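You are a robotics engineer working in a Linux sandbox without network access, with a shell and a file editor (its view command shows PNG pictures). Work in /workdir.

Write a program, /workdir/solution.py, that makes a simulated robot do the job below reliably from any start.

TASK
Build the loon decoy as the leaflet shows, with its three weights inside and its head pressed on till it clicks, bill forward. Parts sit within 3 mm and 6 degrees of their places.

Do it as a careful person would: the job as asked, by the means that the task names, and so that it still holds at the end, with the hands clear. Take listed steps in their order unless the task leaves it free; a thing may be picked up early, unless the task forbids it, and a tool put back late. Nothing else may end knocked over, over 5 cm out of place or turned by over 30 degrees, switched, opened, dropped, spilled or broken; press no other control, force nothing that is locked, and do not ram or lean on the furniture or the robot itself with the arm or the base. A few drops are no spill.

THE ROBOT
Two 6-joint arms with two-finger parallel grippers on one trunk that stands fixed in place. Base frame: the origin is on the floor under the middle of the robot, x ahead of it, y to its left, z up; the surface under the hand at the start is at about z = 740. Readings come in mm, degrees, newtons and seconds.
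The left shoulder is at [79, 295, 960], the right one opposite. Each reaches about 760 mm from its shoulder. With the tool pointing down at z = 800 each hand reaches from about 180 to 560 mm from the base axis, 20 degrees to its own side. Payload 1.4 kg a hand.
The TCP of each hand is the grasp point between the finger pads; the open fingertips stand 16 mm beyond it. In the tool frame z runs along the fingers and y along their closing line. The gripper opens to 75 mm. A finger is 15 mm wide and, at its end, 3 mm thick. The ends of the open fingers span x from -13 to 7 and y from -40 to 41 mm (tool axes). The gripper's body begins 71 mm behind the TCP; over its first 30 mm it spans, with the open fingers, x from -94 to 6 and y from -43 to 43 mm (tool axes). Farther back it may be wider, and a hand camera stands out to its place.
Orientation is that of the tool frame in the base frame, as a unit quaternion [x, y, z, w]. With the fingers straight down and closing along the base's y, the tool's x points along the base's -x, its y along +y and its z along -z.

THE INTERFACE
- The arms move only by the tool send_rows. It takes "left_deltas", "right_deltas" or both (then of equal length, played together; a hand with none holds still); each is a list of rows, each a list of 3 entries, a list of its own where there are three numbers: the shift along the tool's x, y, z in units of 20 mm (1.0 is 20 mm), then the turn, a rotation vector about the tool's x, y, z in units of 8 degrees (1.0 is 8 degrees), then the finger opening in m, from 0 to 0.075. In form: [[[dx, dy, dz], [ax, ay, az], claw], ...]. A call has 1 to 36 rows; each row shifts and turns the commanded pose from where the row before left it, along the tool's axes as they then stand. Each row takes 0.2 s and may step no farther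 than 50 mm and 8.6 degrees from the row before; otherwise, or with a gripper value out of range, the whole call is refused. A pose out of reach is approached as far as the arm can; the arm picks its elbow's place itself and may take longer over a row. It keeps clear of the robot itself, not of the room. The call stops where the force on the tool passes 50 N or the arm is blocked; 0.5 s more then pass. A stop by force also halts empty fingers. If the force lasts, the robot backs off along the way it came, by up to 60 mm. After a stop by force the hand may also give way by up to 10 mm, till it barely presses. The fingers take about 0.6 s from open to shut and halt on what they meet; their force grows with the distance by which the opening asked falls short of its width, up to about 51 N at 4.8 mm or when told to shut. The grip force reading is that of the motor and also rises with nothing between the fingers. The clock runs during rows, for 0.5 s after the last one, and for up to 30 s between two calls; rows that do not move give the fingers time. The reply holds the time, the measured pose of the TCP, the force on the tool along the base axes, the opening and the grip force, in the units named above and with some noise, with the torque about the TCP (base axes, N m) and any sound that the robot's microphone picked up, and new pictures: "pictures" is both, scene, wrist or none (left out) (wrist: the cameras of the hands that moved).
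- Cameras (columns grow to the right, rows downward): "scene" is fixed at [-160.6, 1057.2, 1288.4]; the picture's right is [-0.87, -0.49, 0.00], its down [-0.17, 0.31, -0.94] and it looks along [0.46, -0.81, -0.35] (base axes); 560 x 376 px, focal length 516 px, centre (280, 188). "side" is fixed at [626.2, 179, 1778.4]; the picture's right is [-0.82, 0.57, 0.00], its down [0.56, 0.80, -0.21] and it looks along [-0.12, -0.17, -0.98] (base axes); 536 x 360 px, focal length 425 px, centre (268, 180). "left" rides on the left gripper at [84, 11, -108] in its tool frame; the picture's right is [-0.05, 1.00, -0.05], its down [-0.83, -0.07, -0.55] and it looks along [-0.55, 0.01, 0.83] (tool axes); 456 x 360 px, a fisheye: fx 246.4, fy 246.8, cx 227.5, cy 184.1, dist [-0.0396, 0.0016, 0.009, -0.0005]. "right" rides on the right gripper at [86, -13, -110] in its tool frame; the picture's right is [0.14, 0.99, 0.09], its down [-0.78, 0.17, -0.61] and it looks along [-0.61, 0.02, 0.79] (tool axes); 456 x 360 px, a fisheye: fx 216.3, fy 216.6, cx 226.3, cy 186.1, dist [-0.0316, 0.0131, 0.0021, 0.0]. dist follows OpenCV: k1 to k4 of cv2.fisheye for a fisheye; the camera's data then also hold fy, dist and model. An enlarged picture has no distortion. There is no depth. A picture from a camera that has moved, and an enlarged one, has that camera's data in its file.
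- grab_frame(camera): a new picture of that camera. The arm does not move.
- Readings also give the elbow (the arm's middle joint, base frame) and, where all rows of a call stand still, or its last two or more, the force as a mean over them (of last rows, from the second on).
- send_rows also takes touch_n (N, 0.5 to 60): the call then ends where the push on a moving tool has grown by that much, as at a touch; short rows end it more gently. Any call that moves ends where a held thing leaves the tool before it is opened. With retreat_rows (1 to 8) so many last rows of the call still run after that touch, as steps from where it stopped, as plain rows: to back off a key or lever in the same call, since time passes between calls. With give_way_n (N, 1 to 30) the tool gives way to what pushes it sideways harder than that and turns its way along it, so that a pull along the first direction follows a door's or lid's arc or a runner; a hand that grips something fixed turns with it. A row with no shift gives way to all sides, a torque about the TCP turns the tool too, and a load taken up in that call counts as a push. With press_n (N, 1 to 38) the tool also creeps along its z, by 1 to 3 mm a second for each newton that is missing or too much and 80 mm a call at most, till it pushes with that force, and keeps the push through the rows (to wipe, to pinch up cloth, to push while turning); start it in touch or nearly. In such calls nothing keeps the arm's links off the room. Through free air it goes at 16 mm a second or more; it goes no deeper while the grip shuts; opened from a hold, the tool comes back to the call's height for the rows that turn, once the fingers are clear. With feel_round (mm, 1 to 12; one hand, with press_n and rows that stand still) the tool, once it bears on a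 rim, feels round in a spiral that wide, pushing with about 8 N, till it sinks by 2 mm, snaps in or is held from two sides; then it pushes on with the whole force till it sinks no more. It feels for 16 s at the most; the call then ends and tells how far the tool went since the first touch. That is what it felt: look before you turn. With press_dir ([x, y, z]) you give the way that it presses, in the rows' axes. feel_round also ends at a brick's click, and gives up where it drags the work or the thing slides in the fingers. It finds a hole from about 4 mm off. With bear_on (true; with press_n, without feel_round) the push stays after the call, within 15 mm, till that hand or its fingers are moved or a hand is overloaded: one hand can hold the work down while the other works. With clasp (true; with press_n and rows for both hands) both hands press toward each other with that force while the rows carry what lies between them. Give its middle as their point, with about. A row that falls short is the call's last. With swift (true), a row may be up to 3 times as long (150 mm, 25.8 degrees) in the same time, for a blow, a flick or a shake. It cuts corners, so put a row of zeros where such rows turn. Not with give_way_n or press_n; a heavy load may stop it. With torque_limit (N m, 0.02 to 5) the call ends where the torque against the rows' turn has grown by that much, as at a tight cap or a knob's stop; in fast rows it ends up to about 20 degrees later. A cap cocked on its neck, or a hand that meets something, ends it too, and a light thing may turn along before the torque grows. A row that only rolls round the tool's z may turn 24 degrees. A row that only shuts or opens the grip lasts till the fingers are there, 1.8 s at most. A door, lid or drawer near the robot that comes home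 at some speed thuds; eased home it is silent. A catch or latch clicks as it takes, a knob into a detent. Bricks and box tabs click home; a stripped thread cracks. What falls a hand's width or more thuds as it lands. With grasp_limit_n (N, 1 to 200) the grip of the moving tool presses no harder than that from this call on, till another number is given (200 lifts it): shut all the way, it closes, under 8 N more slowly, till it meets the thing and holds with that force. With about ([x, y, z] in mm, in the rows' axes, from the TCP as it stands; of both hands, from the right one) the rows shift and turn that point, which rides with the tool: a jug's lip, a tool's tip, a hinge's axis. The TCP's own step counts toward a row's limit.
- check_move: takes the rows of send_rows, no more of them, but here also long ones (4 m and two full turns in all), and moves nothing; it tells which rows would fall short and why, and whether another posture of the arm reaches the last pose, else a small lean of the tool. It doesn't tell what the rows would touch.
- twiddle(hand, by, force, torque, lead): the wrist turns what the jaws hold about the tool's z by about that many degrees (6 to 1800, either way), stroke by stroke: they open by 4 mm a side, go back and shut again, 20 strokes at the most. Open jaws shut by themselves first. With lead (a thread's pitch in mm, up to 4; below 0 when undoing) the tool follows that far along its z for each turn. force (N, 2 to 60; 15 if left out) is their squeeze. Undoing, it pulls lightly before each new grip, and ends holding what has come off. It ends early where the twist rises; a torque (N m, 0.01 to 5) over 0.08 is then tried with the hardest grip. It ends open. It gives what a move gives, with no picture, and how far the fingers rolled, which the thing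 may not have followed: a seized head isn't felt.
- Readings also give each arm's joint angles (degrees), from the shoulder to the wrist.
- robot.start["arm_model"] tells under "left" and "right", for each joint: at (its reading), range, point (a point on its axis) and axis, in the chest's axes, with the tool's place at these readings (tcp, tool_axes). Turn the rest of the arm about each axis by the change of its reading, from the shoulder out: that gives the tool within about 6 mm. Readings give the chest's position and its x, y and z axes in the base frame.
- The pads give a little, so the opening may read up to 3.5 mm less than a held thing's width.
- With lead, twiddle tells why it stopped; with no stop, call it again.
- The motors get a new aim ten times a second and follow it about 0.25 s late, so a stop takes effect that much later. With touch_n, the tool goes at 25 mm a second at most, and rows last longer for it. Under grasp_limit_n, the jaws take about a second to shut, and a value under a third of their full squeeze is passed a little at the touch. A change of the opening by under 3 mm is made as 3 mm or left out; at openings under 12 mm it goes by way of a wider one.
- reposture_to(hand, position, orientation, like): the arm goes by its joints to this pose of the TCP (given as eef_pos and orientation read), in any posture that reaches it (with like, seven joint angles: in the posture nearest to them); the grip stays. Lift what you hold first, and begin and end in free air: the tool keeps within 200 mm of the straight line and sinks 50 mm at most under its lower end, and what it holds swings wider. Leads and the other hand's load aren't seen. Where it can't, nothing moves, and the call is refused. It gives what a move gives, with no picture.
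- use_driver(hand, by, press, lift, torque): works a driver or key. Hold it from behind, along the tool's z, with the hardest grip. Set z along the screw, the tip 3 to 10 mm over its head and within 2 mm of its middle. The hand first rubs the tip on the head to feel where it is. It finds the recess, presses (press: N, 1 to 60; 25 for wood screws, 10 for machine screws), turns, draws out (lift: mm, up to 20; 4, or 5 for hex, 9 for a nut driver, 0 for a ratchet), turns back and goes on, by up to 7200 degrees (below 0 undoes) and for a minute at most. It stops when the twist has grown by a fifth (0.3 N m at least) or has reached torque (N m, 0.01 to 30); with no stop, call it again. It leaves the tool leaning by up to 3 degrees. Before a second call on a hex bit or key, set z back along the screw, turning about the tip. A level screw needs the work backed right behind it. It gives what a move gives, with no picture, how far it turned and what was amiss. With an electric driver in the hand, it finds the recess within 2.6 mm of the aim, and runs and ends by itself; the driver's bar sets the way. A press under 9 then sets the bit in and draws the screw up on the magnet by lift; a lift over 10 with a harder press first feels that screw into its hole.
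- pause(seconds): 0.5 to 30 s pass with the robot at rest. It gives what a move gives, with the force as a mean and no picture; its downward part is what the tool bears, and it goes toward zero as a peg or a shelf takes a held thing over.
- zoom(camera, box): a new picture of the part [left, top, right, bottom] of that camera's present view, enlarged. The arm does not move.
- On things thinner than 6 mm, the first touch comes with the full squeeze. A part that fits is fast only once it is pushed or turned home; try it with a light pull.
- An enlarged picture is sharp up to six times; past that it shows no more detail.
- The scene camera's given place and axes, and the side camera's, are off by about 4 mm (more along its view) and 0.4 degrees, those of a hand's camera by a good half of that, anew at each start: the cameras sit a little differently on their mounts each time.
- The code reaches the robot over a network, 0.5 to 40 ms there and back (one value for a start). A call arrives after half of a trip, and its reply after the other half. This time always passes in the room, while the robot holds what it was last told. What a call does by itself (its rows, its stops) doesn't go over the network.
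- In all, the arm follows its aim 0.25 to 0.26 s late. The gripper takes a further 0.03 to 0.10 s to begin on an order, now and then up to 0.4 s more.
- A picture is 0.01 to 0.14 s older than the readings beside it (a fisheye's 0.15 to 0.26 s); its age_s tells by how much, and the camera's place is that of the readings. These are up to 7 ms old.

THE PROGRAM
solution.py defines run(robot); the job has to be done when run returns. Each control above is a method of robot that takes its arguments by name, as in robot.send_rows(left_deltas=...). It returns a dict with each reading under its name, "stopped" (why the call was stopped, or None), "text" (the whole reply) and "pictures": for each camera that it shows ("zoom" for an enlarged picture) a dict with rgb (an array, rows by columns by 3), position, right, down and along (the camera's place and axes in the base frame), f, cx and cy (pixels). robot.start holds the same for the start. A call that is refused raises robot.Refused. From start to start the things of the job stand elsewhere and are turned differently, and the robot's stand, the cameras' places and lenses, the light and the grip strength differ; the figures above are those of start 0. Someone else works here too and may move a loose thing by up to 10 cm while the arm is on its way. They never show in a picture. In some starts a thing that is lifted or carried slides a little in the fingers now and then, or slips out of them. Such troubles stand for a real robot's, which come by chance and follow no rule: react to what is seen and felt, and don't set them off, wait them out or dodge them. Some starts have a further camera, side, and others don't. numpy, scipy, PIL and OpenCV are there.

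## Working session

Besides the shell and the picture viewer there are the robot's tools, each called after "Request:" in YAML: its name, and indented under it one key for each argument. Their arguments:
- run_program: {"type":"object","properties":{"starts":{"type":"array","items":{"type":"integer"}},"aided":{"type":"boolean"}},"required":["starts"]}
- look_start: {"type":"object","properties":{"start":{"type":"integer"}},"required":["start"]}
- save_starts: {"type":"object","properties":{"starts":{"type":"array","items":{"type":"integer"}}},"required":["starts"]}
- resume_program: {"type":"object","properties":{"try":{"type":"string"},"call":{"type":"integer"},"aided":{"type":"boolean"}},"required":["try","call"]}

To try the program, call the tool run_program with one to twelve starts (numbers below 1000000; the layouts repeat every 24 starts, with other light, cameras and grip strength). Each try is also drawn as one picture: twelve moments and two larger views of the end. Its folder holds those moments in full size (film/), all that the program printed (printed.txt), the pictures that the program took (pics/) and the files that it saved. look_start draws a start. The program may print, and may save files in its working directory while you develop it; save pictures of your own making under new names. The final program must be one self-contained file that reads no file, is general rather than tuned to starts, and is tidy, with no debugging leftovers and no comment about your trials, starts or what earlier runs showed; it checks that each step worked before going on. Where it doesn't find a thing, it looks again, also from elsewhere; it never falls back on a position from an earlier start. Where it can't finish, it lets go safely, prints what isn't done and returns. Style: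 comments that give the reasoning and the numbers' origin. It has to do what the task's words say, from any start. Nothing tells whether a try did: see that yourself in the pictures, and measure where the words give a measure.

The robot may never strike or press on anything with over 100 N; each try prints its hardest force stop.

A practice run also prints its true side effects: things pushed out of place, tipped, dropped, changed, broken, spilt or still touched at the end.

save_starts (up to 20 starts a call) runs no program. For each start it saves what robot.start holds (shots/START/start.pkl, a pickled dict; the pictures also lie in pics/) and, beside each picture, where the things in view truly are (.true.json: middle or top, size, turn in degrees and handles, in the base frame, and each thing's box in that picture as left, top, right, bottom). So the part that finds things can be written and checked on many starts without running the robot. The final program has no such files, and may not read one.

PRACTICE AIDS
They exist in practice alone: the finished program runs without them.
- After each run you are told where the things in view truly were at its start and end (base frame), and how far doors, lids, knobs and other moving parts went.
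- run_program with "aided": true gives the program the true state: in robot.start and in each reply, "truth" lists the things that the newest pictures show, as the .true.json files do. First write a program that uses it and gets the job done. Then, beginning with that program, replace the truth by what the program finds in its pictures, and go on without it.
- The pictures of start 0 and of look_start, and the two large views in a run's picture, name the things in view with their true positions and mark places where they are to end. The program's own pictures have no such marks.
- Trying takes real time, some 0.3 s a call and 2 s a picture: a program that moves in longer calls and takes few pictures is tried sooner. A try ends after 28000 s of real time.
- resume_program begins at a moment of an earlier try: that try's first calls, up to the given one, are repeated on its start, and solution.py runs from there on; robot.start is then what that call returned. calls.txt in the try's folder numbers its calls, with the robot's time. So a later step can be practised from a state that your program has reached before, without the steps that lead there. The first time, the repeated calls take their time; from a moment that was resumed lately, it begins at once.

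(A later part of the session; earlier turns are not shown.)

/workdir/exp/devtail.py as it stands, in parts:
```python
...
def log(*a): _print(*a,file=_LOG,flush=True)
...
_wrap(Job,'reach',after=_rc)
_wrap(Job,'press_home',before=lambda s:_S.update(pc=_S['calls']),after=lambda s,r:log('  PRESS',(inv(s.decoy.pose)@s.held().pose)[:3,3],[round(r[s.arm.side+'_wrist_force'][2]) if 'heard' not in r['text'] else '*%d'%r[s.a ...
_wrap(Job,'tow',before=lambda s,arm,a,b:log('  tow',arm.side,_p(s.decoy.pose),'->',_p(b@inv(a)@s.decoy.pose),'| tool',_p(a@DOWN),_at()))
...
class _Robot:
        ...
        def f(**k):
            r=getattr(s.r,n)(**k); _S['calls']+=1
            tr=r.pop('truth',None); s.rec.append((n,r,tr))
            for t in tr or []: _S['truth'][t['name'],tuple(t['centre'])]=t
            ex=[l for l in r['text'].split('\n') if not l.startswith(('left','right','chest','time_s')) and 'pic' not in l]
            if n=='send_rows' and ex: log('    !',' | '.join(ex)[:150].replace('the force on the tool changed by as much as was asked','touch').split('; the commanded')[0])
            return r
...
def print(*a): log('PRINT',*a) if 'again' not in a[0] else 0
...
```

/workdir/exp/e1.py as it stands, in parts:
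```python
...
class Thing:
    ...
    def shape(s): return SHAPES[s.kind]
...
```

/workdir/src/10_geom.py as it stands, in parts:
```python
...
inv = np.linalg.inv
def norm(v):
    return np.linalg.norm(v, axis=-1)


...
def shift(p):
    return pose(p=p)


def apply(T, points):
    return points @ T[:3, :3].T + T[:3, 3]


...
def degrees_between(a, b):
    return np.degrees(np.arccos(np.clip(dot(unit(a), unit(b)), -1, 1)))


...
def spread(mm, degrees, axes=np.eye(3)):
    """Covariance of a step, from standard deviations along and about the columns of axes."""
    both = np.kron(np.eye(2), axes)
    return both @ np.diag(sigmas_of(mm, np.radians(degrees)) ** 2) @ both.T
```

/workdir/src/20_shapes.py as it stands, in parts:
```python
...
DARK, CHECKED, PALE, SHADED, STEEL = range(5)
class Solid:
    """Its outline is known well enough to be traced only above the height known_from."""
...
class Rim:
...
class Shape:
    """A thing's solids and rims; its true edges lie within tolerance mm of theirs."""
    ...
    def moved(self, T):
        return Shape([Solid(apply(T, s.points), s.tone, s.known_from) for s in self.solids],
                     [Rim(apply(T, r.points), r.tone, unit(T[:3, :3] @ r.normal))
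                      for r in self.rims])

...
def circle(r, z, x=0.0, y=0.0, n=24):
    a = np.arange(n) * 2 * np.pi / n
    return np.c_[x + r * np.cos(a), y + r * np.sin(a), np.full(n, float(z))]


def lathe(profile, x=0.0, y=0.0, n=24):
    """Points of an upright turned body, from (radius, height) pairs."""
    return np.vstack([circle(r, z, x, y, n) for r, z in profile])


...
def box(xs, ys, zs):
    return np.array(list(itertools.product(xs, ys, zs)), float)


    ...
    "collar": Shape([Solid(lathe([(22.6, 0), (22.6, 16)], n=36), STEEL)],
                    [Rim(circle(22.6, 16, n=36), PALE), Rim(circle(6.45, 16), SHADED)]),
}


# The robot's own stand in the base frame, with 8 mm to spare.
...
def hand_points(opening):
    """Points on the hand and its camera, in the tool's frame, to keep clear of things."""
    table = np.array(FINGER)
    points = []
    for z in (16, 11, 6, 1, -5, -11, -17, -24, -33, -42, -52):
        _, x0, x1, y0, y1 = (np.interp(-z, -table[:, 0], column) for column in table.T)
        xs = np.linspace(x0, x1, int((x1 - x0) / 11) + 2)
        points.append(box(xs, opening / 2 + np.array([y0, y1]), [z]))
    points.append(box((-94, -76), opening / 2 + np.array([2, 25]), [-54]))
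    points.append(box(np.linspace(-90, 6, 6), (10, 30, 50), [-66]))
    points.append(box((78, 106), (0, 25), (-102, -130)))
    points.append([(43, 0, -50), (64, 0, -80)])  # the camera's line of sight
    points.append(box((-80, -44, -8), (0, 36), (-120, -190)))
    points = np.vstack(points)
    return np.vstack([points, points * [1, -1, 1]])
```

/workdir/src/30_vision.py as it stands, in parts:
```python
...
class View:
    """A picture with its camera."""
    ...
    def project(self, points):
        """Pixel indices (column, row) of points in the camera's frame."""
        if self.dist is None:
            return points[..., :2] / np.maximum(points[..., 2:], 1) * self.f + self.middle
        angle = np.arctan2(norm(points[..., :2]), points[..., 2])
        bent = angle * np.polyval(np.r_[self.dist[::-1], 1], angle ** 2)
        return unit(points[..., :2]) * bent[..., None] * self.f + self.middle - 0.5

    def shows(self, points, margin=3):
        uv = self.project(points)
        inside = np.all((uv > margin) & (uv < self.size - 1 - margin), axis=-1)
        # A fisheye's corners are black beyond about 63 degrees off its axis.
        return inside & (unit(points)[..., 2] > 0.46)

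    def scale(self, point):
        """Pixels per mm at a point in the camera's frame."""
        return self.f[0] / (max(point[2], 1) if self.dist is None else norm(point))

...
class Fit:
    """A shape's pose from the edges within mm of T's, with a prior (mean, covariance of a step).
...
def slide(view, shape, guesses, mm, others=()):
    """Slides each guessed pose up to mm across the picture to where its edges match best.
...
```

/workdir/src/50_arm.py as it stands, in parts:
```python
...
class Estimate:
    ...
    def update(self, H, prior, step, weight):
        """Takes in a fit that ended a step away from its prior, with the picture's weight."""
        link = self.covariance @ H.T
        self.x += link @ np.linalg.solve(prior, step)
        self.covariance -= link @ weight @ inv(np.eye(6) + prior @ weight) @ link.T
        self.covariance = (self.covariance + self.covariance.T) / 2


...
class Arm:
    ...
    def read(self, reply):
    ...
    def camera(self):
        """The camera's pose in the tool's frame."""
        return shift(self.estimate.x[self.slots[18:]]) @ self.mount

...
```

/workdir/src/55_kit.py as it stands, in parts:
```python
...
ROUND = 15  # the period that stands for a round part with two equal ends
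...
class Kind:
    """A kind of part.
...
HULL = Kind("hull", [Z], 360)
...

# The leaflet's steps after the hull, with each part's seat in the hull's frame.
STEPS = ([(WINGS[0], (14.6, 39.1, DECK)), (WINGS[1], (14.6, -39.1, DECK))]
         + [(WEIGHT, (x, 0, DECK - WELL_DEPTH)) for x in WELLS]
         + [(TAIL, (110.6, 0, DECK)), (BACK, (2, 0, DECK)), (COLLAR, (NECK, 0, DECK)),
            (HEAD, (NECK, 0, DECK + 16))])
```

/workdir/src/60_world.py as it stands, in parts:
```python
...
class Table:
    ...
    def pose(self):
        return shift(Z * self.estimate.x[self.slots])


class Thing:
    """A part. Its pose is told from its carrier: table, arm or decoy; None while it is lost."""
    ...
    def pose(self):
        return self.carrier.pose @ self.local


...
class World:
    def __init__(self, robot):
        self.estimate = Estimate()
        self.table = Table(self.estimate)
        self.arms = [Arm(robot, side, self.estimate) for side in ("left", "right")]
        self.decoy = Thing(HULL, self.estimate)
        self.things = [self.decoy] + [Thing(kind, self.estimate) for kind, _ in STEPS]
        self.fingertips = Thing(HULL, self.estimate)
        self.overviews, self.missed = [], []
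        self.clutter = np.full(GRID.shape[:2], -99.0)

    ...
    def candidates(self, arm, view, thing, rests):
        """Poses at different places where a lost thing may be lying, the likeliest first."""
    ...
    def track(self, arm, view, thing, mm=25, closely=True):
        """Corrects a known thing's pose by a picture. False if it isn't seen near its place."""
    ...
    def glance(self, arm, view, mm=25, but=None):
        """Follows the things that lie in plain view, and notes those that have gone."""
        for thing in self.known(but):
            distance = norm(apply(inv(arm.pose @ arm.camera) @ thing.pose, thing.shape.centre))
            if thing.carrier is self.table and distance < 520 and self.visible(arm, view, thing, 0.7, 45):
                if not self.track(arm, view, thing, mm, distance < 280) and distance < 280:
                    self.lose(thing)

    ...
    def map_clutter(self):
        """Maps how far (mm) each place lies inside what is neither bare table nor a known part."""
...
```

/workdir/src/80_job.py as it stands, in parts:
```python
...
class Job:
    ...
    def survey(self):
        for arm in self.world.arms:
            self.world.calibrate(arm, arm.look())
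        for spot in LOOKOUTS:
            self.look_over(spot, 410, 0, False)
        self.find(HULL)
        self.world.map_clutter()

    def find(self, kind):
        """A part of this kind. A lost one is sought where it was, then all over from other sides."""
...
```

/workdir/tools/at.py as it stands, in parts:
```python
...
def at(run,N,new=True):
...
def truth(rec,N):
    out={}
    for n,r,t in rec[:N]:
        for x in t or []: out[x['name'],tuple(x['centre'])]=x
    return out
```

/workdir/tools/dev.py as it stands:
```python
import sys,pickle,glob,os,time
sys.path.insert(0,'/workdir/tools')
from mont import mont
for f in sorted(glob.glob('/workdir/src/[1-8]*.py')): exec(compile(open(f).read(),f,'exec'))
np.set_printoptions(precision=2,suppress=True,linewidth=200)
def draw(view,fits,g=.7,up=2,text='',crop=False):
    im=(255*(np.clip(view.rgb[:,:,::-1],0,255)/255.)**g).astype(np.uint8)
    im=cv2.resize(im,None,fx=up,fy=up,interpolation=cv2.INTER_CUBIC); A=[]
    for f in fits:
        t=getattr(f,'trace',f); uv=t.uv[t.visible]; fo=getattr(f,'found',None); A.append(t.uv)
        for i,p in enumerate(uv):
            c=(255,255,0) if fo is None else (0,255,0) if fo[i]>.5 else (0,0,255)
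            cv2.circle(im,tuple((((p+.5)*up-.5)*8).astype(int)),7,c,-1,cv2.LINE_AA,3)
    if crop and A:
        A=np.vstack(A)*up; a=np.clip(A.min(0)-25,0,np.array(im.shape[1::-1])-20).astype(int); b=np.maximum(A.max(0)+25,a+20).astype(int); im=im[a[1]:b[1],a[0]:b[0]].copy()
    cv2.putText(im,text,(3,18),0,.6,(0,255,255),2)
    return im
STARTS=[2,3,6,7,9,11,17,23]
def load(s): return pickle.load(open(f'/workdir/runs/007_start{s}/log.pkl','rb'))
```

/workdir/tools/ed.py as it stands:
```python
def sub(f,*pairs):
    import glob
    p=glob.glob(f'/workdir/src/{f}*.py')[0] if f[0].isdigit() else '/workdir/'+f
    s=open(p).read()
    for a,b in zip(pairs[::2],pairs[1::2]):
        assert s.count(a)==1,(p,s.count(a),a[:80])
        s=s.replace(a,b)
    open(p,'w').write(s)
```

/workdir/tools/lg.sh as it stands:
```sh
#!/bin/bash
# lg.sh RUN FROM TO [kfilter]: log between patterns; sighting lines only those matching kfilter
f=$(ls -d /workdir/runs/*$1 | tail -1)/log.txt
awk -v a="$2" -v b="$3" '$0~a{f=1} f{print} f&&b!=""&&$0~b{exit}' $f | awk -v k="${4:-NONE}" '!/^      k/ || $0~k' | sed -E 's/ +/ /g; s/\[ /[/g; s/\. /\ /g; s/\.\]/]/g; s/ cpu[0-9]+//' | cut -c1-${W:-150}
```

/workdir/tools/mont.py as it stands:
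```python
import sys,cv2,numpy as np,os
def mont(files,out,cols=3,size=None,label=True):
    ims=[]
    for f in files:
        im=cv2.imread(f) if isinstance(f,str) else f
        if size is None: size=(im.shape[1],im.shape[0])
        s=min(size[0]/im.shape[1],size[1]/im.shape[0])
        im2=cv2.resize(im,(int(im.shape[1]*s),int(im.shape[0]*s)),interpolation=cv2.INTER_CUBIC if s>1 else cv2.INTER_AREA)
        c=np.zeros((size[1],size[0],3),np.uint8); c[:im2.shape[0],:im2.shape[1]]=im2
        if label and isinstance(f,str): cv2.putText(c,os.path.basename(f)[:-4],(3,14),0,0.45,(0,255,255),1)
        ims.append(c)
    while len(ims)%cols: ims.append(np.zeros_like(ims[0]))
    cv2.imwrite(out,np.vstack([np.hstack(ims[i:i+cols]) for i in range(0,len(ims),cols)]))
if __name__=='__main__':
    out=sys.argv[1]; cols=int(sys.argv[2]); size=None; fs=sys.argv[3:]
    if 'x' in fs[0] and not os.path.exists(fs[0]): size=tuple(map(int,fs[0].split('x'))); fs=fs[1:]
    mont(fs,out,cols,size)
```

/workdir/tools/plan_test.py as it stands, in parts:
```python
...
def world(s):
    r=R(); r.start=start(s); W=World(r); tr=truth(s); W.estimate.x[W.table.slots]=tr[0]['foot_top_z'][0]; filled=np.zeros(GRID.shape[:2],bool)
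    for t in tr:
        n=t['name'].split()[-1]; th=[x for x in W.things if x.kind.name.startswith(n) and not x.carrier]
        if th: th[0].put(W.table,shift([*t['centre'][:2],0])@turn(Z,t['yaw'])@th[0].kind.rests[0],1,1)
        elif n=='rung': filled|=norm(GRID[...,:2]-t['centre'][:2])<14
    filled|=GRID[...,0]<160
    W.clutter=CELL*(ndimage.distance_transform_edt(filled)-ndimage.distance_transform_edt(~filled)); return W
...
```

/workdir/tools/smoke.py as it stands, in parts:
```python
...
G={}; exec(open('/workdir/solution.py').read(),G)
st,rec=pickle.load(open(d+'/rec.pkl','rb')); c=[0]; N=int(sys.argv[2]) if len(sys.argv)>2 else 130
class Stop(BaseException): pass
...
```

Request:
run_program:
  starts: [3,5,7,12,6,10]
  aided: true

```text
start 3: the program ran to its end; ended at 993 s after 667 calls; force stops 0; side effects: reel rung3 tipped; reel rung3 was pushed out of place; picture: runs/022_start3/film.png
truly, at the start (base frame, mm): decoy hull middle [507.0, -28.0, 775.0], turned -76.0 degrees; decoy wing middle [506.0, 272.0, 748.0], turned -81.0 degrees; decoy wing middle [344.0, 127.0, 748.0], turned -68.0 degrees; ballast weight middle [327.0, -53.0, 750.0], turned -71.0 degrees; ballast weight middle [389.0, -337.0, 750.0], turned -48.0 degrees; ballast weight middle [419.0, -265.0, 750.0], turned -39.0 degrees; decoy back middle [567.0, 332.0, 759.0], turned -92.0 degrees; decoy tail middle [647.0, 45.0, 748.0], turned -122.0 degrees; striped collar middle [405.0, -131.0, 744.0], turned 30.0 degrees; decoy head middle [521.0, -294.0, 749.0], turned 45.0 degrees; reel rung middle [426.0, 365.0, 766.0], turned -130.0 degrees; reel rung middle [362.0, 410.0, 766.0], turned -140.0 degrees; reel rung middle [415.0, 417.0, 766.0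], turned -114.0 degrees
truly, at the end (base frame, mm): decoy hull middle [509.0, -29.0, 775.0], turned -75.0 degrees; decoy wing middle [550.0, -34.0, 788.0], turned -75.0 degrees; decoy wing middle [475.0, -54.0, 788.0], turned -76.0 degrees; ballast weight middle [519.0, -68.0, 778.0], turned -154.0 degrees; ballast weight middle [510.0, -32.0, 778.0], turned -178.0 degrees; ballast weight middle [500.0, 5.0, 778.0], turned 80.0 degrees; decoy back middle [509.0, -33.0, 799.0], turned 105.0 degrees; decoy tail middle [538.0, -138.0, 788.0], turned -75.0 degrees; striped collar middle [484.0, 62.0, 784.0], turned -82.0 degrees; decoy head middle [476.0, 92.0, 828.0], turned -75.0 degrees; reel rung middle [362.0, 410.0, 766.0], turned -140.0 degrees; reel rung middle [415.0, 417.0, 766.0], turned -114.0 degrees; reel wall plate middle [431.0, 609.0, 799.0], turned -113.0 degrees; reel rung middle [443.0, 456.0, 766.0], turned -104.0 degrees; reel rung middle [438.0, 404.0, 746.0], turned 163.0 degrees
JUDGE OK [] n9 worst 2.1 snap True done 9

start 5: the program ran to its end; ended at 877 s after 698 calls; force stops 0; side effects: reel rung3 tipped; reel rung3 was pushed out of place; picture: runs/022_start5/film.png
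truly, at the start (base frame, mm): decoy hull middle [502.0, -134.0, 772.0], turned -117.0 degrees; decoy wing middle [598.0, 103.0, 745.0], turned -91.0 degrees; decoy wing middle [501.0, 98.0, 745.0], turned -99.0 degrees; ballast weight middle [197.0, -406.0, 747.0], turned -148.0 degrees; ballast weight middle [277.0, -151.0, 747.0], turned 175.0 degrees; ballast weight middle [619.0, -365.0, 747.0], turned 180.0 degrees; decoy back middle [400.0, 70.0, 756.0], turned -68.0 degrees; decoy tail middle [641.0, -172.0, 745.0], turned 167.0 degrees; striped collar middle [484.0, -511.0, 741.0], turned -77.0 degrees; decoy head middle [514.0, -432.0, 746.0], turned 169.0 degrees; reel rung middle [563.0, 365.0, 763.0], turned -116.0 degrees; reel rung middle [533.0, 255.0, 763.0], turned -156.0 degrees; reel rung middle [613.0, 371.0, 763.0], turned -129.0 degrees; reel rung middle [629.0, 205.0, 763.0], turned -102.0 degrees
truly, at the end (base frame, mm): decoy hull middle [513.0, -137.0, 772.0], turned -122.0 degrees; decoy wing middle [538.0, -171.0, 785.0], turned -121.0 degrees; decoy wing middle [472.0, -130.0, 785.0], turned -122.0 degrees; ballast weight middle [493.0, -171.0, 775.0], turned 114.0 degrees; ballast weight middle [532.0, -107.0, 775.0], turned 38.0 degrees; ballast weight middle [512.0, -139.0, 775.0], turned 147.0 degrees; decoy back middle [512.0, -139.0, 796.0], turned -121.0 degrees; decoy tail middle [454.0, -233.0, 785.0], turned -122.0 degrees; striped collar middle [564.0, -56.0, 781.0], turned -36.0 degrees; decoy head middle [578.0, -29.0, 826.0], turned -119.0 degrees
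JUDGE OK [] n9 worst 2.5 snap True done 9

start 7: the program ran to its end; ended at 862 s after 593 calls; force stops 0; side effects: none; picture: runs/022_start7/film.png
truly, at the start (base frame, mm): decoy hull middle [549.0, -244.0, 779.0], turned -98.0 degrees; decoy wing middle [654.0, -52.0, 753.0], turned -144.0 degrees; decoy wing middle [456.0, -46.0, 753.0], turned -105.0 degrees; ballast weight middle [335.0, -245.0, 754.0], turned -49.0 degrees; ballast weight middle [406.0, -294.0, 754.0], turned 134.0 degrees; ballast weight middle [484.0, -453.0, 754.0], turned -115.0 degrees; decoy back middle [657.0, -263.0, 763.0], turned -82.0 degrees; decoy tail middle [384.0, -172.0, 753.0], turned 151.0 degrees; striped collar middle [250.0, -460.0, 748.0], turned 112.0 degrees; decoy head middle [567.0, -557.0, 754.0], turned 71.0 degrees; reel rung middle [548.0, 269.0, 771.0], turned -104.0 degrees
truly, at the end (base frame, mm): decoy hull middle [497.0, -241.0, 779.0], turned -92.0 degrees; decoy wing middle [535.0, -258.0, 793.0], turned -92.0 degrees; decoy wing middle [458.0, -255.0, 793.0], turned -92.0 degrees; ballast weight middle [497.0, -242.0, 782.0], turned -83.0 degrees; ballast weight middle [498.0, -205.0, 782.0], turned -4.0 degrees; ballast weight middle [496.0, -280.0, 782.0], turned -57.0 degrees; decoy back middle [496.0, -241.0, 803.0], turned -92.0 degrees; decoy tail middle [494.0, -354.0, 793.0], turned -92.0 degrees; striped collar middle [500.0, -146.0, 788.0], turned -55.0 degrees; decoy head middle [501.0, -115.0, 832.0], turned -92.0 degrees
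JUDGE OK [] n9 worst 2.4 snap True done 9

start 12: the program ran to its end; ended at 695 s after 539 calls; force stops 0; side effects: loon head is still touched; picture: runs/022_start12/film.png
truly, at the start (base frame, mm): decoy hull middle [550.0, -207.0, 785.0], turned -110.0 degrees; decoy wing middle [672.0, 97.0, 758.0], turned -100.0 degrees; decoy wing middle [540.0, 89.0, 758.0], turned -123.0 degrees; ballast weight middle [485.0, -566.0, 759.0], turned -10.0 degrees; ballast weight middle [387.0, -407.0, 759.0], turned 1.0 degrees; ballast weight middle [344.0, -500.0, 759.0], turned 141.0 degrees; decoy back middle [423.0, -183.0, 769.0], turned -103.0 degrees; decoy tail middle [681.0, -222.0, 758.0], turned -97.0 degrees; striped collar middle [311.0, -253.0, 754.0], turned 60.0 degrees; decoy head middle [618.0, -490.0, 759.0], turned 105.0 degrees; reel rung middle [554.0, 277.0, 776.0], turned -79.0 degrees
truly, at the end (base frame, mm): decoy hull middle [551.0, -203.0, 785.0], turned -112.0 degrees; decoy wing middle [582.0, -232.0, 798.0], turned -112.0 degrees; decoy wing middle [510.0, -202.0, 798.0], turned -112.0 degrees; ballast weight middle [565.0, -169.0, 787.0], turned 45.0 degrees; ballast weight middle [551.0, -205.0, 788.0], turned 24.0 degrees; ballast weight middle [537.0, -240.0, 788.0], turned -153.0 degrees; decoy back middle [551.0, -205.0, 809.0], turned -111.0 degrees; decoy tail middle [509.0, -307.0, 798.0], turned -112.0 degrees; striped collar middle [587.0, -115.0, 794.0], turned 39.0 degrees; decoy head middle [598.0, -84.0, 836.0], turned -109.0 degrees; decoy leaflet middle [864.0, -263.0, 879.0], turned -102.0 degrees; reel rung middle [554.0, 277.0, 776.0], turned -79.0 degrees; reel rung middle [749.0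, 272.0, 776.0], turned -142.0 degrees
CRASH
JUDGE OK [] n9 worst 1.7 snap True done 8

start 6: the program ran to its end; ended at 643 s after 526 calls; force stops 0; side effects: none; picture: runs/022_start6/film.png
truly, at the start (base frame, mm): decoy hull middle [474.0, -246.0, 772.0], turned -120.0 degrees; decoy wing middle [567.0, -19.0, 746.0], turned -82.0 degrees; decoy wing middle [379.0, 66.0, 746.0], turned -128.0 degrees; ballast weight middle [604.0, -358.0, 747.0], turned 165.0 degrees; ballast weight middle [330.0, -309.0, 747.0], turned -53.0 degrees; ballast weight middle [274.0, -274.0, 747.0], turned 126.0 degrees; decoy back middle [648.0, -65.0, 756.0], turned 77.0 degrees; decoy tail middle [484.0, -488.0, 746.0], turned -22.0 degrees; striped collar middle [325.0, -171.0, 742.0], turned 115.0 degrees; decoy head middle [260.0, -398.0, 747.0], turned -32.0 degrees; reel rung middle [437.0, 311.0, 764.0], turned -145.0 degrees; reel rung middle [552.0, 307.0, 764.0], turned -149.0 degrees; reel rung middle [536.0, 262.0, 764.0], turned -160.0 degrees; reel wall plate middle [603.0, 466.0, 797.0], turned -138.0 degrees; reel rung middle [594.0, 187.0, 764.0], turned -108.0 degrees; decoy leaflet middle [734.0, -345.0, 866.0], turned -106.0 degrees
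truly, at the end (base frame, mm): decoy hull middle [463.0, -233.0, 772.0], turned -102.0 degrees; decoy wing middle [498.0, -256.0, 786.0], turned -101.0 degrees; decoy wing middle [422.0, -240.0, 786.0], turned -102.0 degrees; ballast weight middle [456.0, -272.0, 775.0], turned -158.0 degrees; ballast weight middle [463.0, -235.0, 775.0], turned -25.0 degrees; ballast weight middle [470.0, -198.0, 775.0], turned 141.0 degrees; decoy back middle [463.0, -234.0, 796.0], turned 78.0 degrees; decoy tail middle [441.0, -343.0, 786.0], turned -101.0 degrees; striped collar middle [483.0, -139.0, 782.0], turned 162.0 degrees; decoy head middle [489.0, -109.0, 824.0], turned -103.0 degrees
JUDGE OK [] n9 worst 1.4 snap True done 9

start 10: the program ran to its end; ended at 764 s after 544 calls; force stops 0; side effects: none; picture: runs/022_start10/film.png
truly, at the start (base frame, mm): decoy hull middle [387.0, -146.0, 772.0], turned -26.0 degrees; decoy wing middle [523.0, 145.0, 746.0], turned -72.0 degrees; decoy wing middle [377.0, 152.0, 746.0], turned -120.0 degrees; ballast weight middle [400.0, -352.0, 747.0], turned -7.0 degrees; ballast weight middle [235.0, -241.0, 747.0], turned -173.0 degrees; ballast weight middle [561.0, -155.0, 747.0], turned 91.0 degrees; decoy back middle [604.0, 74.0, 756.0], turned -94.0 degrees; decoy tail middle [445.0, -310.0, 745.0], turned -106.0 degrees; striped collar middle [498.0, -392.0, 741.0], turned 169.0 degrees; decoy head middle [307.0, -526.0, 746.0], turned -140.0 degrees; reel rung middle [408.0, 303.0, 764.0], turned -109.0 degrees; reel rung middle [490.0, 340.0, 764.0], turned -80.0 degrees
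truly, at the end (base frame, mm): decoy hull middle [388.0, -144.0, 772.0], turned -27.0 degrees; decoy wing middle [420.0, -117.0, 786.0], turned -26.0 degrees; decoy wing middle [385.0, -186.0, 786.0], turned -26.0 degrees; ballast weight middle [425.0, -162.0, 775.0], turned 56.0 degrees; ballast weight middle [391.0, -145.0, 775.0], turned 82.0 degrees; ballast weight middle [357.0, -128.0, 775.0], turned -113.0 degrees; decoy back middle [391.0, -145.0, 796.0], turned -26.0 degrees; decoy tail middle [489.0, -194.0, 785.0], turned -27.0 degrees; striped collar middle [304.0, -101.0, 781.0], turned 23.0 degrees; decoy head middle [276.0, -87.0, 825.0], turned -27.0 degrees; reel rung middle [456.0, 388.0, 764.0], turned -56.0 degrees; reel rung middle [408.0, 303.0, 764.0], turned -109.0 degrees; reel wall plate middle [498.0, 496.0, 796.0], turned -53.0 degrees
JUDGE OK [] n9 worst 1.4 snap True done 9
```

```bash
cd /workdir && cat > tools/moved.py <<'E'
# moved.py RUN [filter]: calls at which a thing is first seen at a new place (>6 mm)
import sys,pickle,glob,numpy as np
st,rec=pickle.load(open(sorted(glob.glob('/workdir/runs/*'+sys.argv[1]))[-1]+'/rec.pkl','rb')); seen={}
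for i,(n,r,t) in enumerate(rec):
    for x in t or []:
        if sys.argv[2] in x['name']:
            k=next((k for k in seen if k[0]==x['name'] and np.linalg.norm(np.subtract(k[1],x['centre']))<float((sys.argv+[6])[3])),(x['name'],tuple(map(int,x['centre'])),int(x['yaw']),x.get('tilt')))
            seen.setdefault(k,[i,i])[1]=i
for k,v in seen.items(): print(v,k[0].split()[-1],*k[1:],end='; ')
print()
E
python3 tools/moved.py 022_start3 rung;python3 tools/moved.py 022_start5 rung; grep -A40 CRASH runs/022_start12/log.txt | grep -v "\^\^" | tail -12 | head -8 | cut -c1-260; for s in 3 5; do tools/lg.sh 022_start$s ADVANCE END | grep -E "tow|shove|pick|set_down|insert|SETB|PRESS|put_back"; echo; done
```

```text
[0, 619] rung (426, 365, 766) -130 0; [0, 664] rung (362, 410, 766) -140 0; [0, 664] rung (415, 417, 766) -114 0; [2, 664] rung (443, 456, 766) -104 0; [620, 664] rung (438, 404, 747) 168 88; 
[0, 691] rung (563, 365, 763) -116 0; [0, 692] rung (533, 255, 763) -156 0; [0, 688] rung (613, 371, 763) -129 0; [0, 68] rung (629, 205, 763) -102 0; [69, 692] rung (599, 198, 743) -78 90; 
    r=f(self,*a,**k)
  File "solution.py", line 1750, in advance
    self.press_home()
  File "solution.py", line 1813, in g
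    if after: after(self,r,*a,**k)
  File "solution.py", line 1846, in <lambda>
    _wrap(Job,'press_home',before=lambda s:_S.update(pc=_S['calls']),after=lambda s,r:log('  PRESS',(inv(s.decoy.pose)@s.held().pose)[:3,3],[round(r[s.arm.side+'_wrist_force'][2]) if 'heard' not in r['text'] else '*%d'%r[s.arm.side+'_wrist_force'][2] for n,r,t
KeyError: 'right_wrist_force'
 pick left [507 274 737] yaw -81 tilt 0 | tool [502 304 758] yaw -81 tilt 30 roll -0 pad [-25 0 12.5] slack 29 [c49]
 insert tool [541 -2 799] yaw -76 tilt 30 slack 26 [c65]
 pick left [344 128 737] yaw -67 tilt 0 | tool [333 153 759] yaw -67 tilt 15 roll -0 pad [-25 0 12.5] slack 44 [c84]
 insert tool [468 -26 799] yaw -75 tilt 15 slack 23 [c97]
 pick right [328 -54 737] yaw -149 tilt 0 | tool [330 -56 767] yaw 136 tilt 20 roll -0 pad [0 0 21.5] slack 22 [c116]
 SETBACK the weight slipped out of the fingers [c130]
 pick right [419 -264 737] yaw -150 tilt 0 | tool [419 -261 768] yaw -90 tilt 20 roll -0 pad [0 0 21.5] slack 20 [c139]
 insert tool [495 5 800] yaw 30 tilt 20 slack 46 [c151]
 pick right [389 -337 737] yaw -152 tilt 0 | tool [389 -337 768] yaw 58 tilt 0 roll 0 pad [0 0 21.5] slack 58 [c177]
 insert tool [507 -28 798] yaw -75 tilt 1 slack 17 [c189]
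 pick right [413 11 748] yaw -36 tilt 90 | tool [393 -4 755] yaw 36 tilt 45 roll 1 pad [0 0 18] slack 47 [c218]
 SETBACK the weight slipped out of the fingers [c230]
 shove left [340 64 748] yaw 73 tilt 90 -> [355 73 748] yaw 55 tilt 90 | tool [326 44 760] yaw -135 tilt 0 [18.4 15.4 0 ] [c236]
 pick right [377 56 748] yaw 157 tilt 91 | tool [356 67 756] yaw 152 tilt 36 roll -0 pad [0 0 18] slack 35 [c265]
 put_back [c287]
 pick right [377 57 748] yaw 135 tilt 90 | tool [356 68 756] yaw 152 tilt 35 roll 0 pad [0 0 18] slack 35 [c310]
 put_back [c326]
 pick right [377 58 748] yaw 169 tilt 91 | tool [356 69 756] yaw 152 tilt 36 roll -0 pad [0 0 18] slack 35 [c339]
 set_down [330 -388 739] yaw -75 tilt 5 | tool [328 -383 764] yaw -75 tilt 50 [c359]
 pick right [331 -390 737] yaw 135 tilt 0 | tool [331 -390 768] yaw -120 tilt 0 roll 0 pad [0 0 21.5] slack 28 [c364]
 insert tool [517 -65 797] yaw -75 tilt 1 slack 21 [c375]
 shove left [647 50 737] yaw -121 tilt 0 -> [603 76 737] yaw -47 tilt 0 | tool [682 33 758] yaw 75 tilt 36 [-62.8 52.7 0 ] [c400]
 pick left [594 87 737] yaw -106 tilt 1 | tool [596 102 760] yaw 82 tilt 17 roll -8 pad [-12 0 10] slack 18 [c426]
 set_down [328 -1 736] yaw 30 tilt 1 | tool [315 -10 760] yaw -153 tilt 17 [c444]
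 pick right [330 -1 737] yaw 30 tilt 0 | tool [328 -2 760] yaw 30 tilt 0 roll 0 pad [-2 0 13] slack 46 [c449]
 insert tool [535 -132 800] yaw -75 tilt 0 slack 29 [c469]
 pick left [564 335 737] yaw 88 tilt 0 | tool [563 315 778] yaw 88 tilt 25 roll 0 pad [-15 0 32.5] slack 29 [c489]
 insert tool [503 -10 824] yaw -74 tilt 24 slack 32 [c510]
 pick left [405 -130 737] yaw -151 tilt 0 | tool [403 -131 759] yaw -166 tilt 10 roll 0 pad [0 0 12.5] slack 8 [c531]
 insert tool [483 68 800] yaw 76 tilt 12 slack 24 [c541]
 pick right [519 -245 756] yaw 45 tilt 88 | tool [526 -253 766] yaw -45 tilt 2 roll 1 pad [0 0 11] slack 38 [c570]
 set_down [282 -9 757] yaw 138 tilt 90 | tool [288 -1 765] yaw 47 tilt 2 [c590]
 pick left [282 -10 757] yaw 138 tilt 88 | tool [295 3 764] yaw -132 tilt 48 roll -0 pad [0 0 11] slack 20 [c595]
 set_down [422 211 739] yaw -0 tilt 6 | tool [423 216 756] yaw 79 tilt 36 [c616]
 pick left [422 208 737] yaw 0 tilt 0 | tool [420 208 763] yaw 0 tilt 10 roll 0 pad [0 0 16] slack 65 [c622]
 insert tool [482 65 820] yaw -75 tilt 10 slack 33 [c633]
 PRESS [-94.6 0.4 56 ] [12, 13, '*15', 10]

 pick left [598 101 735] yaw -91 tilt 0 | tool [597 128 758] yaw 88 tilt 12 roll -7 pad [-25 0 9.5] slack 13 [c57]
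 set_down [301 -30 735] yaw -120 tilt 0 | tool [312 -6 758] yaw 60 tilt 11 [c77]
 pick right [301 -29 735] yaw -120 tilt 0 | tool [297 -35 758] yaw 60 tilt 10 roll 0 pad [5 0 12.5] slack 61 [c83]
 insert tool [527 -175 800] yaw 63 tilt 10 slack 26 [c97]
 pick right [500 97 735] yaw -98 tilt 0 | tool [498 87 760] yaw 86 tilt 31 roll -7 pad [5 0 12.5] slack 21 [c118]
 insert tool [457 -141 802] yaw 69 tilt 34 slack 61 [c132]
 pick right [280 -154 735] yaw -148 tilt 0 | tool [278 -157 766] yaw 62 tilt 15 roll -0 pad [0 0 21.5] slack 37 [c146]
 insert tool [516 -102 799] yaw -27 tilt 15 slack 31 [c157]
 SETBACK the weight slipped out of the fingers [c159]
 pick right [280 -108 746] yaw 167 tilt 91 | tool [276 -108 754] yaw -5 tilt 34 roll -0 pad [0 0 18] slack 20 [c165]
 set_down [358 -208 737] yaw -47 tilt 5 | tool [355 -205 761] yaw -45 tilt 50 [c187]
 pick right [359 -211 735] yaw 163 tilt 0 | tool [359 -208 766] yaw -77 tilt 15 roll 0 pad [0 0 21.5] slack 21 [c192]
 insert tool [518 -104 798] yaw -12 tilt 13 slack 31 [c205]
 pick right [621 -366 735] yaw -150 tilt 0 | tool [617 -365 766] yaw -15 tilt 25 roll 0 pad [0 0 21.5] slack 26 [c231]
 insert tool [498 -134 796] yaw -42 tilt 24 slack 42 [c241]
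 pick right [200 -414 735] yaw -151 tilt 0 | tool [203 -416 762] yaw -46 tilt 20 roll 0 pad [0 0 18] slack 45 [c262]
 SETBACK the weight isn't where it was [c267]
 pick right [263 -373 735] yaw -147 tilt 0 | tool [262 -373 766] yaw 63 tilt 5 roll 0 pad [0 0 21.5] slack 30 [c274]
 insert tool [486 -172 798] yaw -27 tilt 4 slack 29 [c289]
 shove right [645 -172 735] yaw 168 tilt 0 -> [617 -225 735] yaw 173 tilt 0 | tool [657 -143 756] yaw 66 tilt 36 [-32.5 -56.3 0 ] [c314]
 pick right [629 -228 735] yaw 169 tilt 1 | tool [626 -229 763] yaw -15 tilt 26 roll 8 pad [-2 0 16] slack 26 [c341]
 insert tool [455 -239 802] yaw 59 tilt 26 slack 46 [c360]
 pick right [400 68 735] yaw 112 tilt 0 | tool [401 65 777] yaw 112 tilt 15 roll -0 pad [0 0 32.5] slack 30 [c385]
 insert tool [502 -140 824] yaw 64 tilt 15 slack 38 [c399]
 put_back [c450]
 SETBACK the back isn't properly in the fingers [c458]
 pick right [403 71 735] yaw 112 tilt 0 | tool [415 41 777] yaw 112 tilt 10 roll 0 pad [-30 0 32.5] slack 26 [c465]
 insert tool [490 -166 820] yaw 64 tilt 10 slack 35 [c477]
 pick right [488 -513 735] yaw -148 tilt 0 | tool [484 -512 756] yaw -13 tilt 25 roll -0 pad [0 0 12.5] slack 70 [c515]
 insert tool [544 -55 797] yaw 34 tilt 25 slack 41 [c527]
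 pick right [480 -463 754] yaw 170 tilt 88 | tool [484 -445 761] yaw -100 tilt 48 roll -1 pad [0 0 11] slack 18 [c561]
 set_down [314 -27 737] yaw -120 tilt 4 | tool [319 -32 754] yaw -42 tilt 36 [c576]
 pick right [309 -28 735] yaw -120 tilt 0 | tool [307 -32 759] yaw 60 tilt 30 roll 0 pad [0 0 16] slack 46 [c586]
 insert tool [542 -58 816] yaw 64 tilt 31 slack 48 [c597]
 SETBACK the head slipped out of the fingers [c598]
 pick left [352 -6 755] yaw -140 tilt 88 | tool [340 8 762] yaw -50 tilt 48 roll -1 pad [0 0 11] slack 37 [c604]
 set_down [363 194 737] yaw -150 tilt 4 | tool [364 190 754] yaw -71 tilt 35 [c624]
 pick right [367 198 735] yaw -151 tilt 0 | tool [363 196 759] yaw 29 tilt 30 roll 0 pad [0 0 16] slack 17 [c634]
 insert tool [543 -56 817] yaw 63 tilt 31 slack 51 [c654]
 PRESS [-102.3 3.2 56.5] [9, 10, 12, 14, 15, 18, '*21', 3]
```

```bash
cd /workdir && sed -i "s/for n,r,t in s.arm.robot.rec\[_S\['pc'\]-1:\]\]/for n,r,t in s.arm.robot.rec[_S['pc']-1:] if n!='zoom']/" exp/devtail.py && python3 tools/calls.py 022_start3 left 616 623; python3 tools/calls.py 022_start5 left 62 72; python3 - <<'E'
import cv2,numpy as np
cv2.imwrite('/workdir/v/a.png',cv2.resize(np.vstack([cv2.imread(f'/workdir/runs/022_start{s}/clutter.png') for s in (3,5)]),None,fx=3,fy=3,interpolation=0))
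E
```

```text
617 933.3 [423.1, 212.2, 772.5] [-0.1, 0.0, 1.1] 37.4  
618 934.6 [421.8, 211.4, 753.7] [-0.2, 0.7, 1.0] 37.4  
619 936.0 [422.9, 211.6, 752.5] [-2.0, -0.4, 1.3] 61.6  
620 937.1 [422.9, 211.6, 752.5] [-2.2, -0.2, 1.3] 61.6  
621 938.8 [430.8, 247.0, 769.2] [1.0, 0.5, -0.9] 61.6  
622 940.8 [430.0, 246.5, 821.3] [3.1, 2.0, -1.3] 61.6  
623 941.8 [428.9, 246.4, 854.9] [1.0, -0.4, -1.9] 64.4  
63 89.9 [598.9, 127.7, 789.7] [3.6, -1.4, 0.0] 57.4 PIC 
64 90.7 [600.4, 128.6, 785.0] [-3.0, -0.4, 0.7] 57.4  
65 91.5 [600.5, 129.6, 784.4] [1.9, -0.2, 0.6] 57.4  
66 92.2 [599.8, 129.2, 783.0] [1.1, -0.5, 0.3] 57.4  
67 94.0 [601.2, 129.1, 757.1] [-6.5, 1.0, 2.6] 57.4  
68 94.7 [598.7, 129.4, 752.9] [3.4, 0.1, 2.2] 57.4  
69 95.5 [600.6, 129.1, 755.3] [-6.3, 0.2, 0.7] 57.4  
70 97.0 [600.8, 129.2, 755.1] [4.4, -0.4, 2.0] 32.7  
71 98.4 [600.1, 128.2, 755.9] [-4.3, 0.8, 1.4] 37.6  
72 99.7 [600.0, 128.3, 755.7] [-4.6, 0.4, 0.6] 32.7  
```

View /workdir/v/a.png

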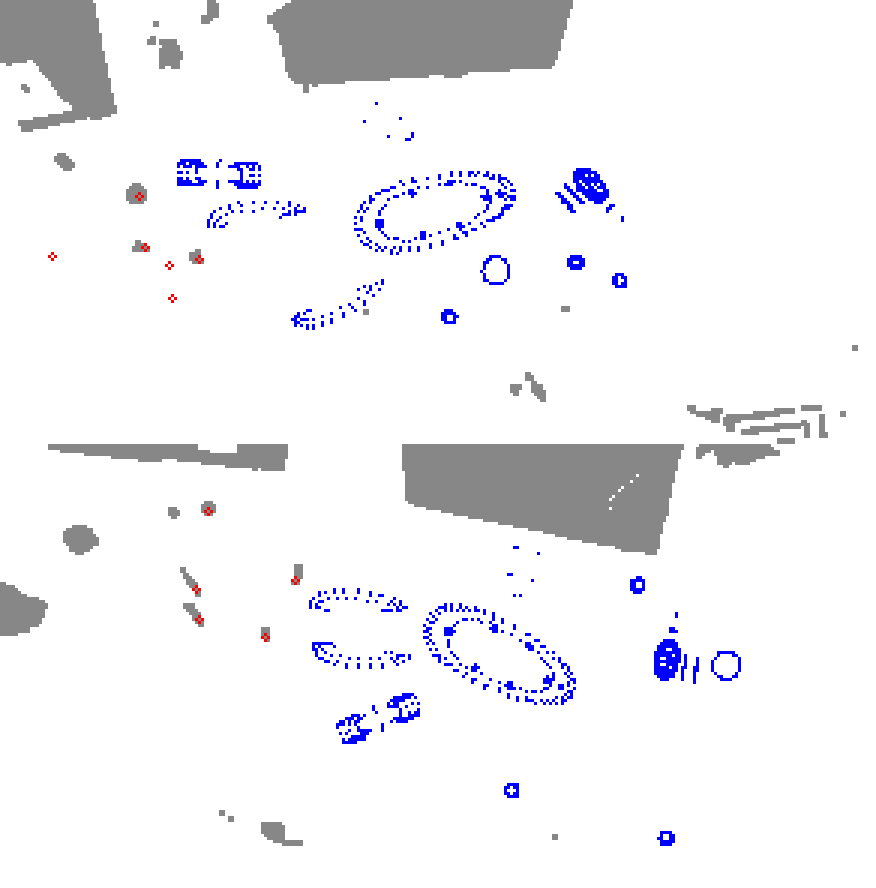

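```bash
cd /workdir && cat > /tmp/t.py <<'E'
exec(open('/workdir/tools/dev.py').read())
import glob,pickle
ims=[]
for d in ['022_start3','022_start5','022_start6','022_start10','020_start9','020_start14']:
    st,rec=pickle.load(open(f'/workdir/runs/{d}/rec.pkl','rb')); best=(0,)
    for n,r,t in rec:
        for c,p in r['pictures'].items():
            for x in t or []:
                if 'rung' in x['name'] and x['tilt']==0:
                    v=View(p); q=apply(inv(v.pose),np.array(x['centre'])+[[0,0,35],[0,0,-35]])
                    sc=v.scale(q[0])*min(1,degrees_between(np.array(x['centre'])-v.pose[:3,3],-Z)/30)
                    if v.shows(q,25).all() and sc>best[0]: best=(sc,v,q,x)
                    break
    _,v,q,x=best; print(x['size'],x['foot_top_z'],round(_,1)); u=v.project(q).mean(0); h=int(50*v.scale(q[0]))
    ims.append(cv2.resize(cv2.getRectSubPix(np.uint8(v.picture['rgb']),(2*h,2*h),tuple(map(float,u))),(280,280),interpolation=cv2.INTER_CUBIC))
    names={x['name']:x['size'] for n,r,t in rec for x in t or []}
print(names)
cv2.imwrite('/workdir/v/a.png',np.hstack(ims)[:,:,::-1])
E
OMP_NUM_THREADS=1 python3 /tmp/t.py
```

```text
[19.0, 19.0, 60.0] [736.0, 797.0] 2.1
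[19.0, 19.0, 60.0] [733.0, 794.0] 1.2
[19.0, 19.0, 60.0] [734.0, 794.0] 2.5
[19.0, 19.0, 60.0] [733.0, 794.0] 0.7
[19.0, 19.0, 60.0] [745.0, 805.0] 2.2
[19.0, 19.0, 60.0] [744.0, 804.0] 0.6
{'decoy hull': [269.0, 114.0, 77.0], 'decoy wing': [163.0, 33.0, 24.0], 'ballast weight': [22.0, 22.0, 27.0], 'decoy back': [137.0, 41.0, 45.0], 'decoy tail': [79.0, 39.0, 24.0], 'striped collar': [45.0, 45.0, 16.0], 'decoy head': [111.0, 39.0, 69.0], 'reel rung': [19.0, 19.0, 60.0], 'reel wall plate': [170.0, 120.0, 126.0], 'decoy leaflet': [420.0, 193.0, 265.0], 'reel knob': [32.0, 32.0, 20.0], 'axle spacer': [26.0, 26.0, 14.0]}
```

View /workdir/v/a.png

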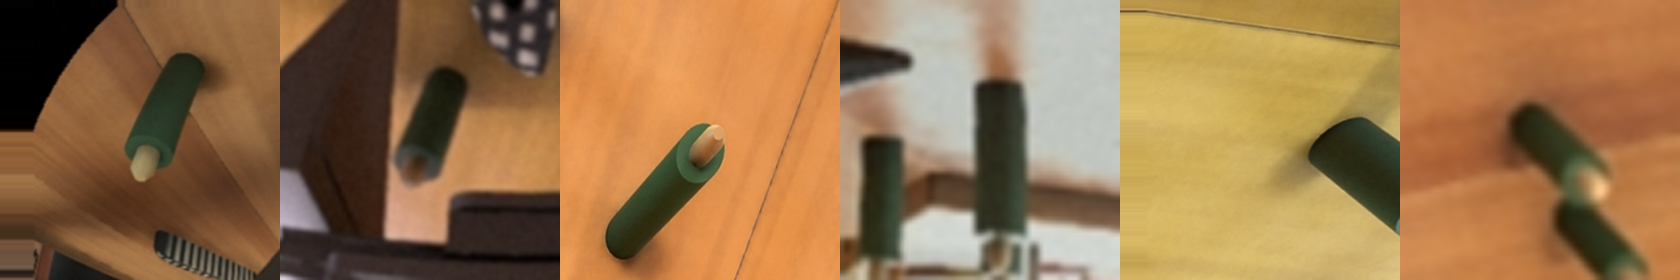

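```bash
cd /workdir && cat > /tmp/t.py <<'E'
exec(open('/workdir/tools/dev.py').read())
import glob,pickle
res=[]
for d in ['022_start3','022_start5','022_start6','020_start9']:
    st,rec=pickle.load(open(f'/workdir/runs/{d}/rec.pkl','rb')); k=0
    for n,r,t in rec:
        for c,p in r['pictures'].items():
            for x in t or []:
                if 'rung' in x['name'] and x['tilt']==0 and c=='zoom':
                    v=View(p); q=apply(inv(v.pose),np.array(x['centre'])+[[0,0,35],[0,0,-35]])
                    if v.shows(q,25).all() and degrees_between(np.array(x['centre'])-v.pose[:3,3],-Z)>25 and k<4:
                        k+=1; o=[]
                        for h in (42,44,46,48,50,60):
                            sh=Shape([Solid(lathe([(9.5,0),(9.5,h)]),DARK)]); T=inv(v.pose)@shift(np.array(x['centre'])-[0,0,30])
                            T=slide(v,sh,[T],35)[0][1]; f=Fit(v,sh,T,(T,spread(8,1.5)),(),5); o.append(round(f.support*100))
                        print(d,o)
E
OMP_NUM_THREADS=1 python3 /tmp/t.py
```

```text
022_start5 [48, 46, 45, 42, 40, 25]
022_start5 [49, 47, 46, 44, 43, 36]
022_start6 [79, 80, 93, 95, 95, 73]
020_start9 [49, 85, 85, 83, 93, 74]
020_start9 [47, 82, 83, 82, 93, 43]
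020_start9 [40, 42, 44, 54, 51, 53]
020_start9 [47, 53, 54, 52, 49, 67]
```

```bash
cd /workdir && python3 - <<'E'
exec(open('tools/ed.py').read())
sub('20','''Rim(circle(6.45, 16), SHADED)]),
''','''Rim(circle(6.45, 16), SHADED)]),
    "dowel": Shape([Solid(lathe([(9.5, 0), (9.5, 48)]), DARK),
                    Solid(lathe([(4.5, 48), (4.5, 60)], n=12), PALE, np.inf)], tolerance=0.8),
''','''    points.append(box((78, 106), (0, 25), (-102, -130)))
''','''    points.append(box([-90], (10, 30, 50), [-92]))
    points.append(box((78, 106), (0, 25), (-102, -130)))
''')
sub('55','''
# The leaflet's steps''','''# Four dowels of another kit stand on end near the wings. The least touch would topple them.
DOWEL = Kind("dowel", [Z], ROUND)

# The leaflet's steps''')
sub('60','''[Thing(kind, self.estimate) for kind, _ in STEPS]
''','''[Thing(kind, self.estimate) for kind, _ in STEPS]
        self.things += [Thing(DOWEL, self.estimate) for _ in range(4)]
''','''                if not self.track(arm, view, thing, mm, distance < 280) and distance < 280:
''','''                near = distance < 280 and thing.kind is not DOWEL
                if not self.track(arm, view, thing, mm, near) and near:
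''')
sub('80','''        self.find(HULL)
        self.world.map_clutter()''','''        self.find(HULL)
        self.world.things = [t for t in self.world.things if t.carrier or t.kind is not DOWEL]
        self.world.map_clutter()''')
E
cat > /tmp/t.py <<'E'
exec(open('tools/at.py').read())
for d in sys.argv[1:]:
    N=int(open(glob.glob(f'runs/{d}/log.txt')[0]).read().split('ADVANCE wing+ [c')[1].split()[0])
    job,G,rec=at(d,N); globals().update(G); w=job.world
    P=np.array([x['centre'][:2] for x in truth(rec,N).values() if 'rung' in x['name']]); th=Thing(DOWEL,w.estimate); o=[]
    for arm,j,view in w.overviews:
        arm.joints=j; c=[apply(arm.pose@arm.camera@T,th.shape.centre)[:2] for T in w.candidates(arm,view,th,DOWEL.rests)]
        o.append(''.join(str(norm(P-p).argmin()) if norm(P-p).min()<25 else '.' for p in c))
    print(d,P.astype(int).tolist(),o,flush=True)
E
export OMP_NUM_THREADS=1; (python3 /tmp/t.py 022_start3 022_start5 022_start6 022_start7 & python3 /tmp/t.py 022_start10 022_start12 020_start9 020_start14; wait)
```

```text
022_start3 [[426, 365], [362, 410], [415, 417], [443, 456]] ['', '', '', '', '0', '3.']
022_start10 [[408, 303], [490, 340], [456, 388], [539, 330]] ['', '', '', '', '3102', '3102.']
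022_start5 [[563, 365], [533, 255], [613, 371], [629, 205]] ['31', '', '', '', '2301..', '3210']
022_start12 [[554, 277], [584, 365], [730, 312], [749, 272]] ['', '', '', '.', '1032.', '1023']
022_start6 [[437, 311], [552, 307], [536, 262], [594, 187]] ['3', '', '', '.', '3120', '2031...']
020_start9 [[480, 392], [418, 261], [484, 329], [490, 263]] ['', '312', '', '', '0321', '0321.']
022_start7 [[548, 269], [653, 124], [635, 204], [714, 238]] ['12', '1', '', '', '1203..', '012']
020_start14 [[386, 466], [425, 487], [397, 557], [322, 599]] ['.', '', '', '', '102', '1']
```

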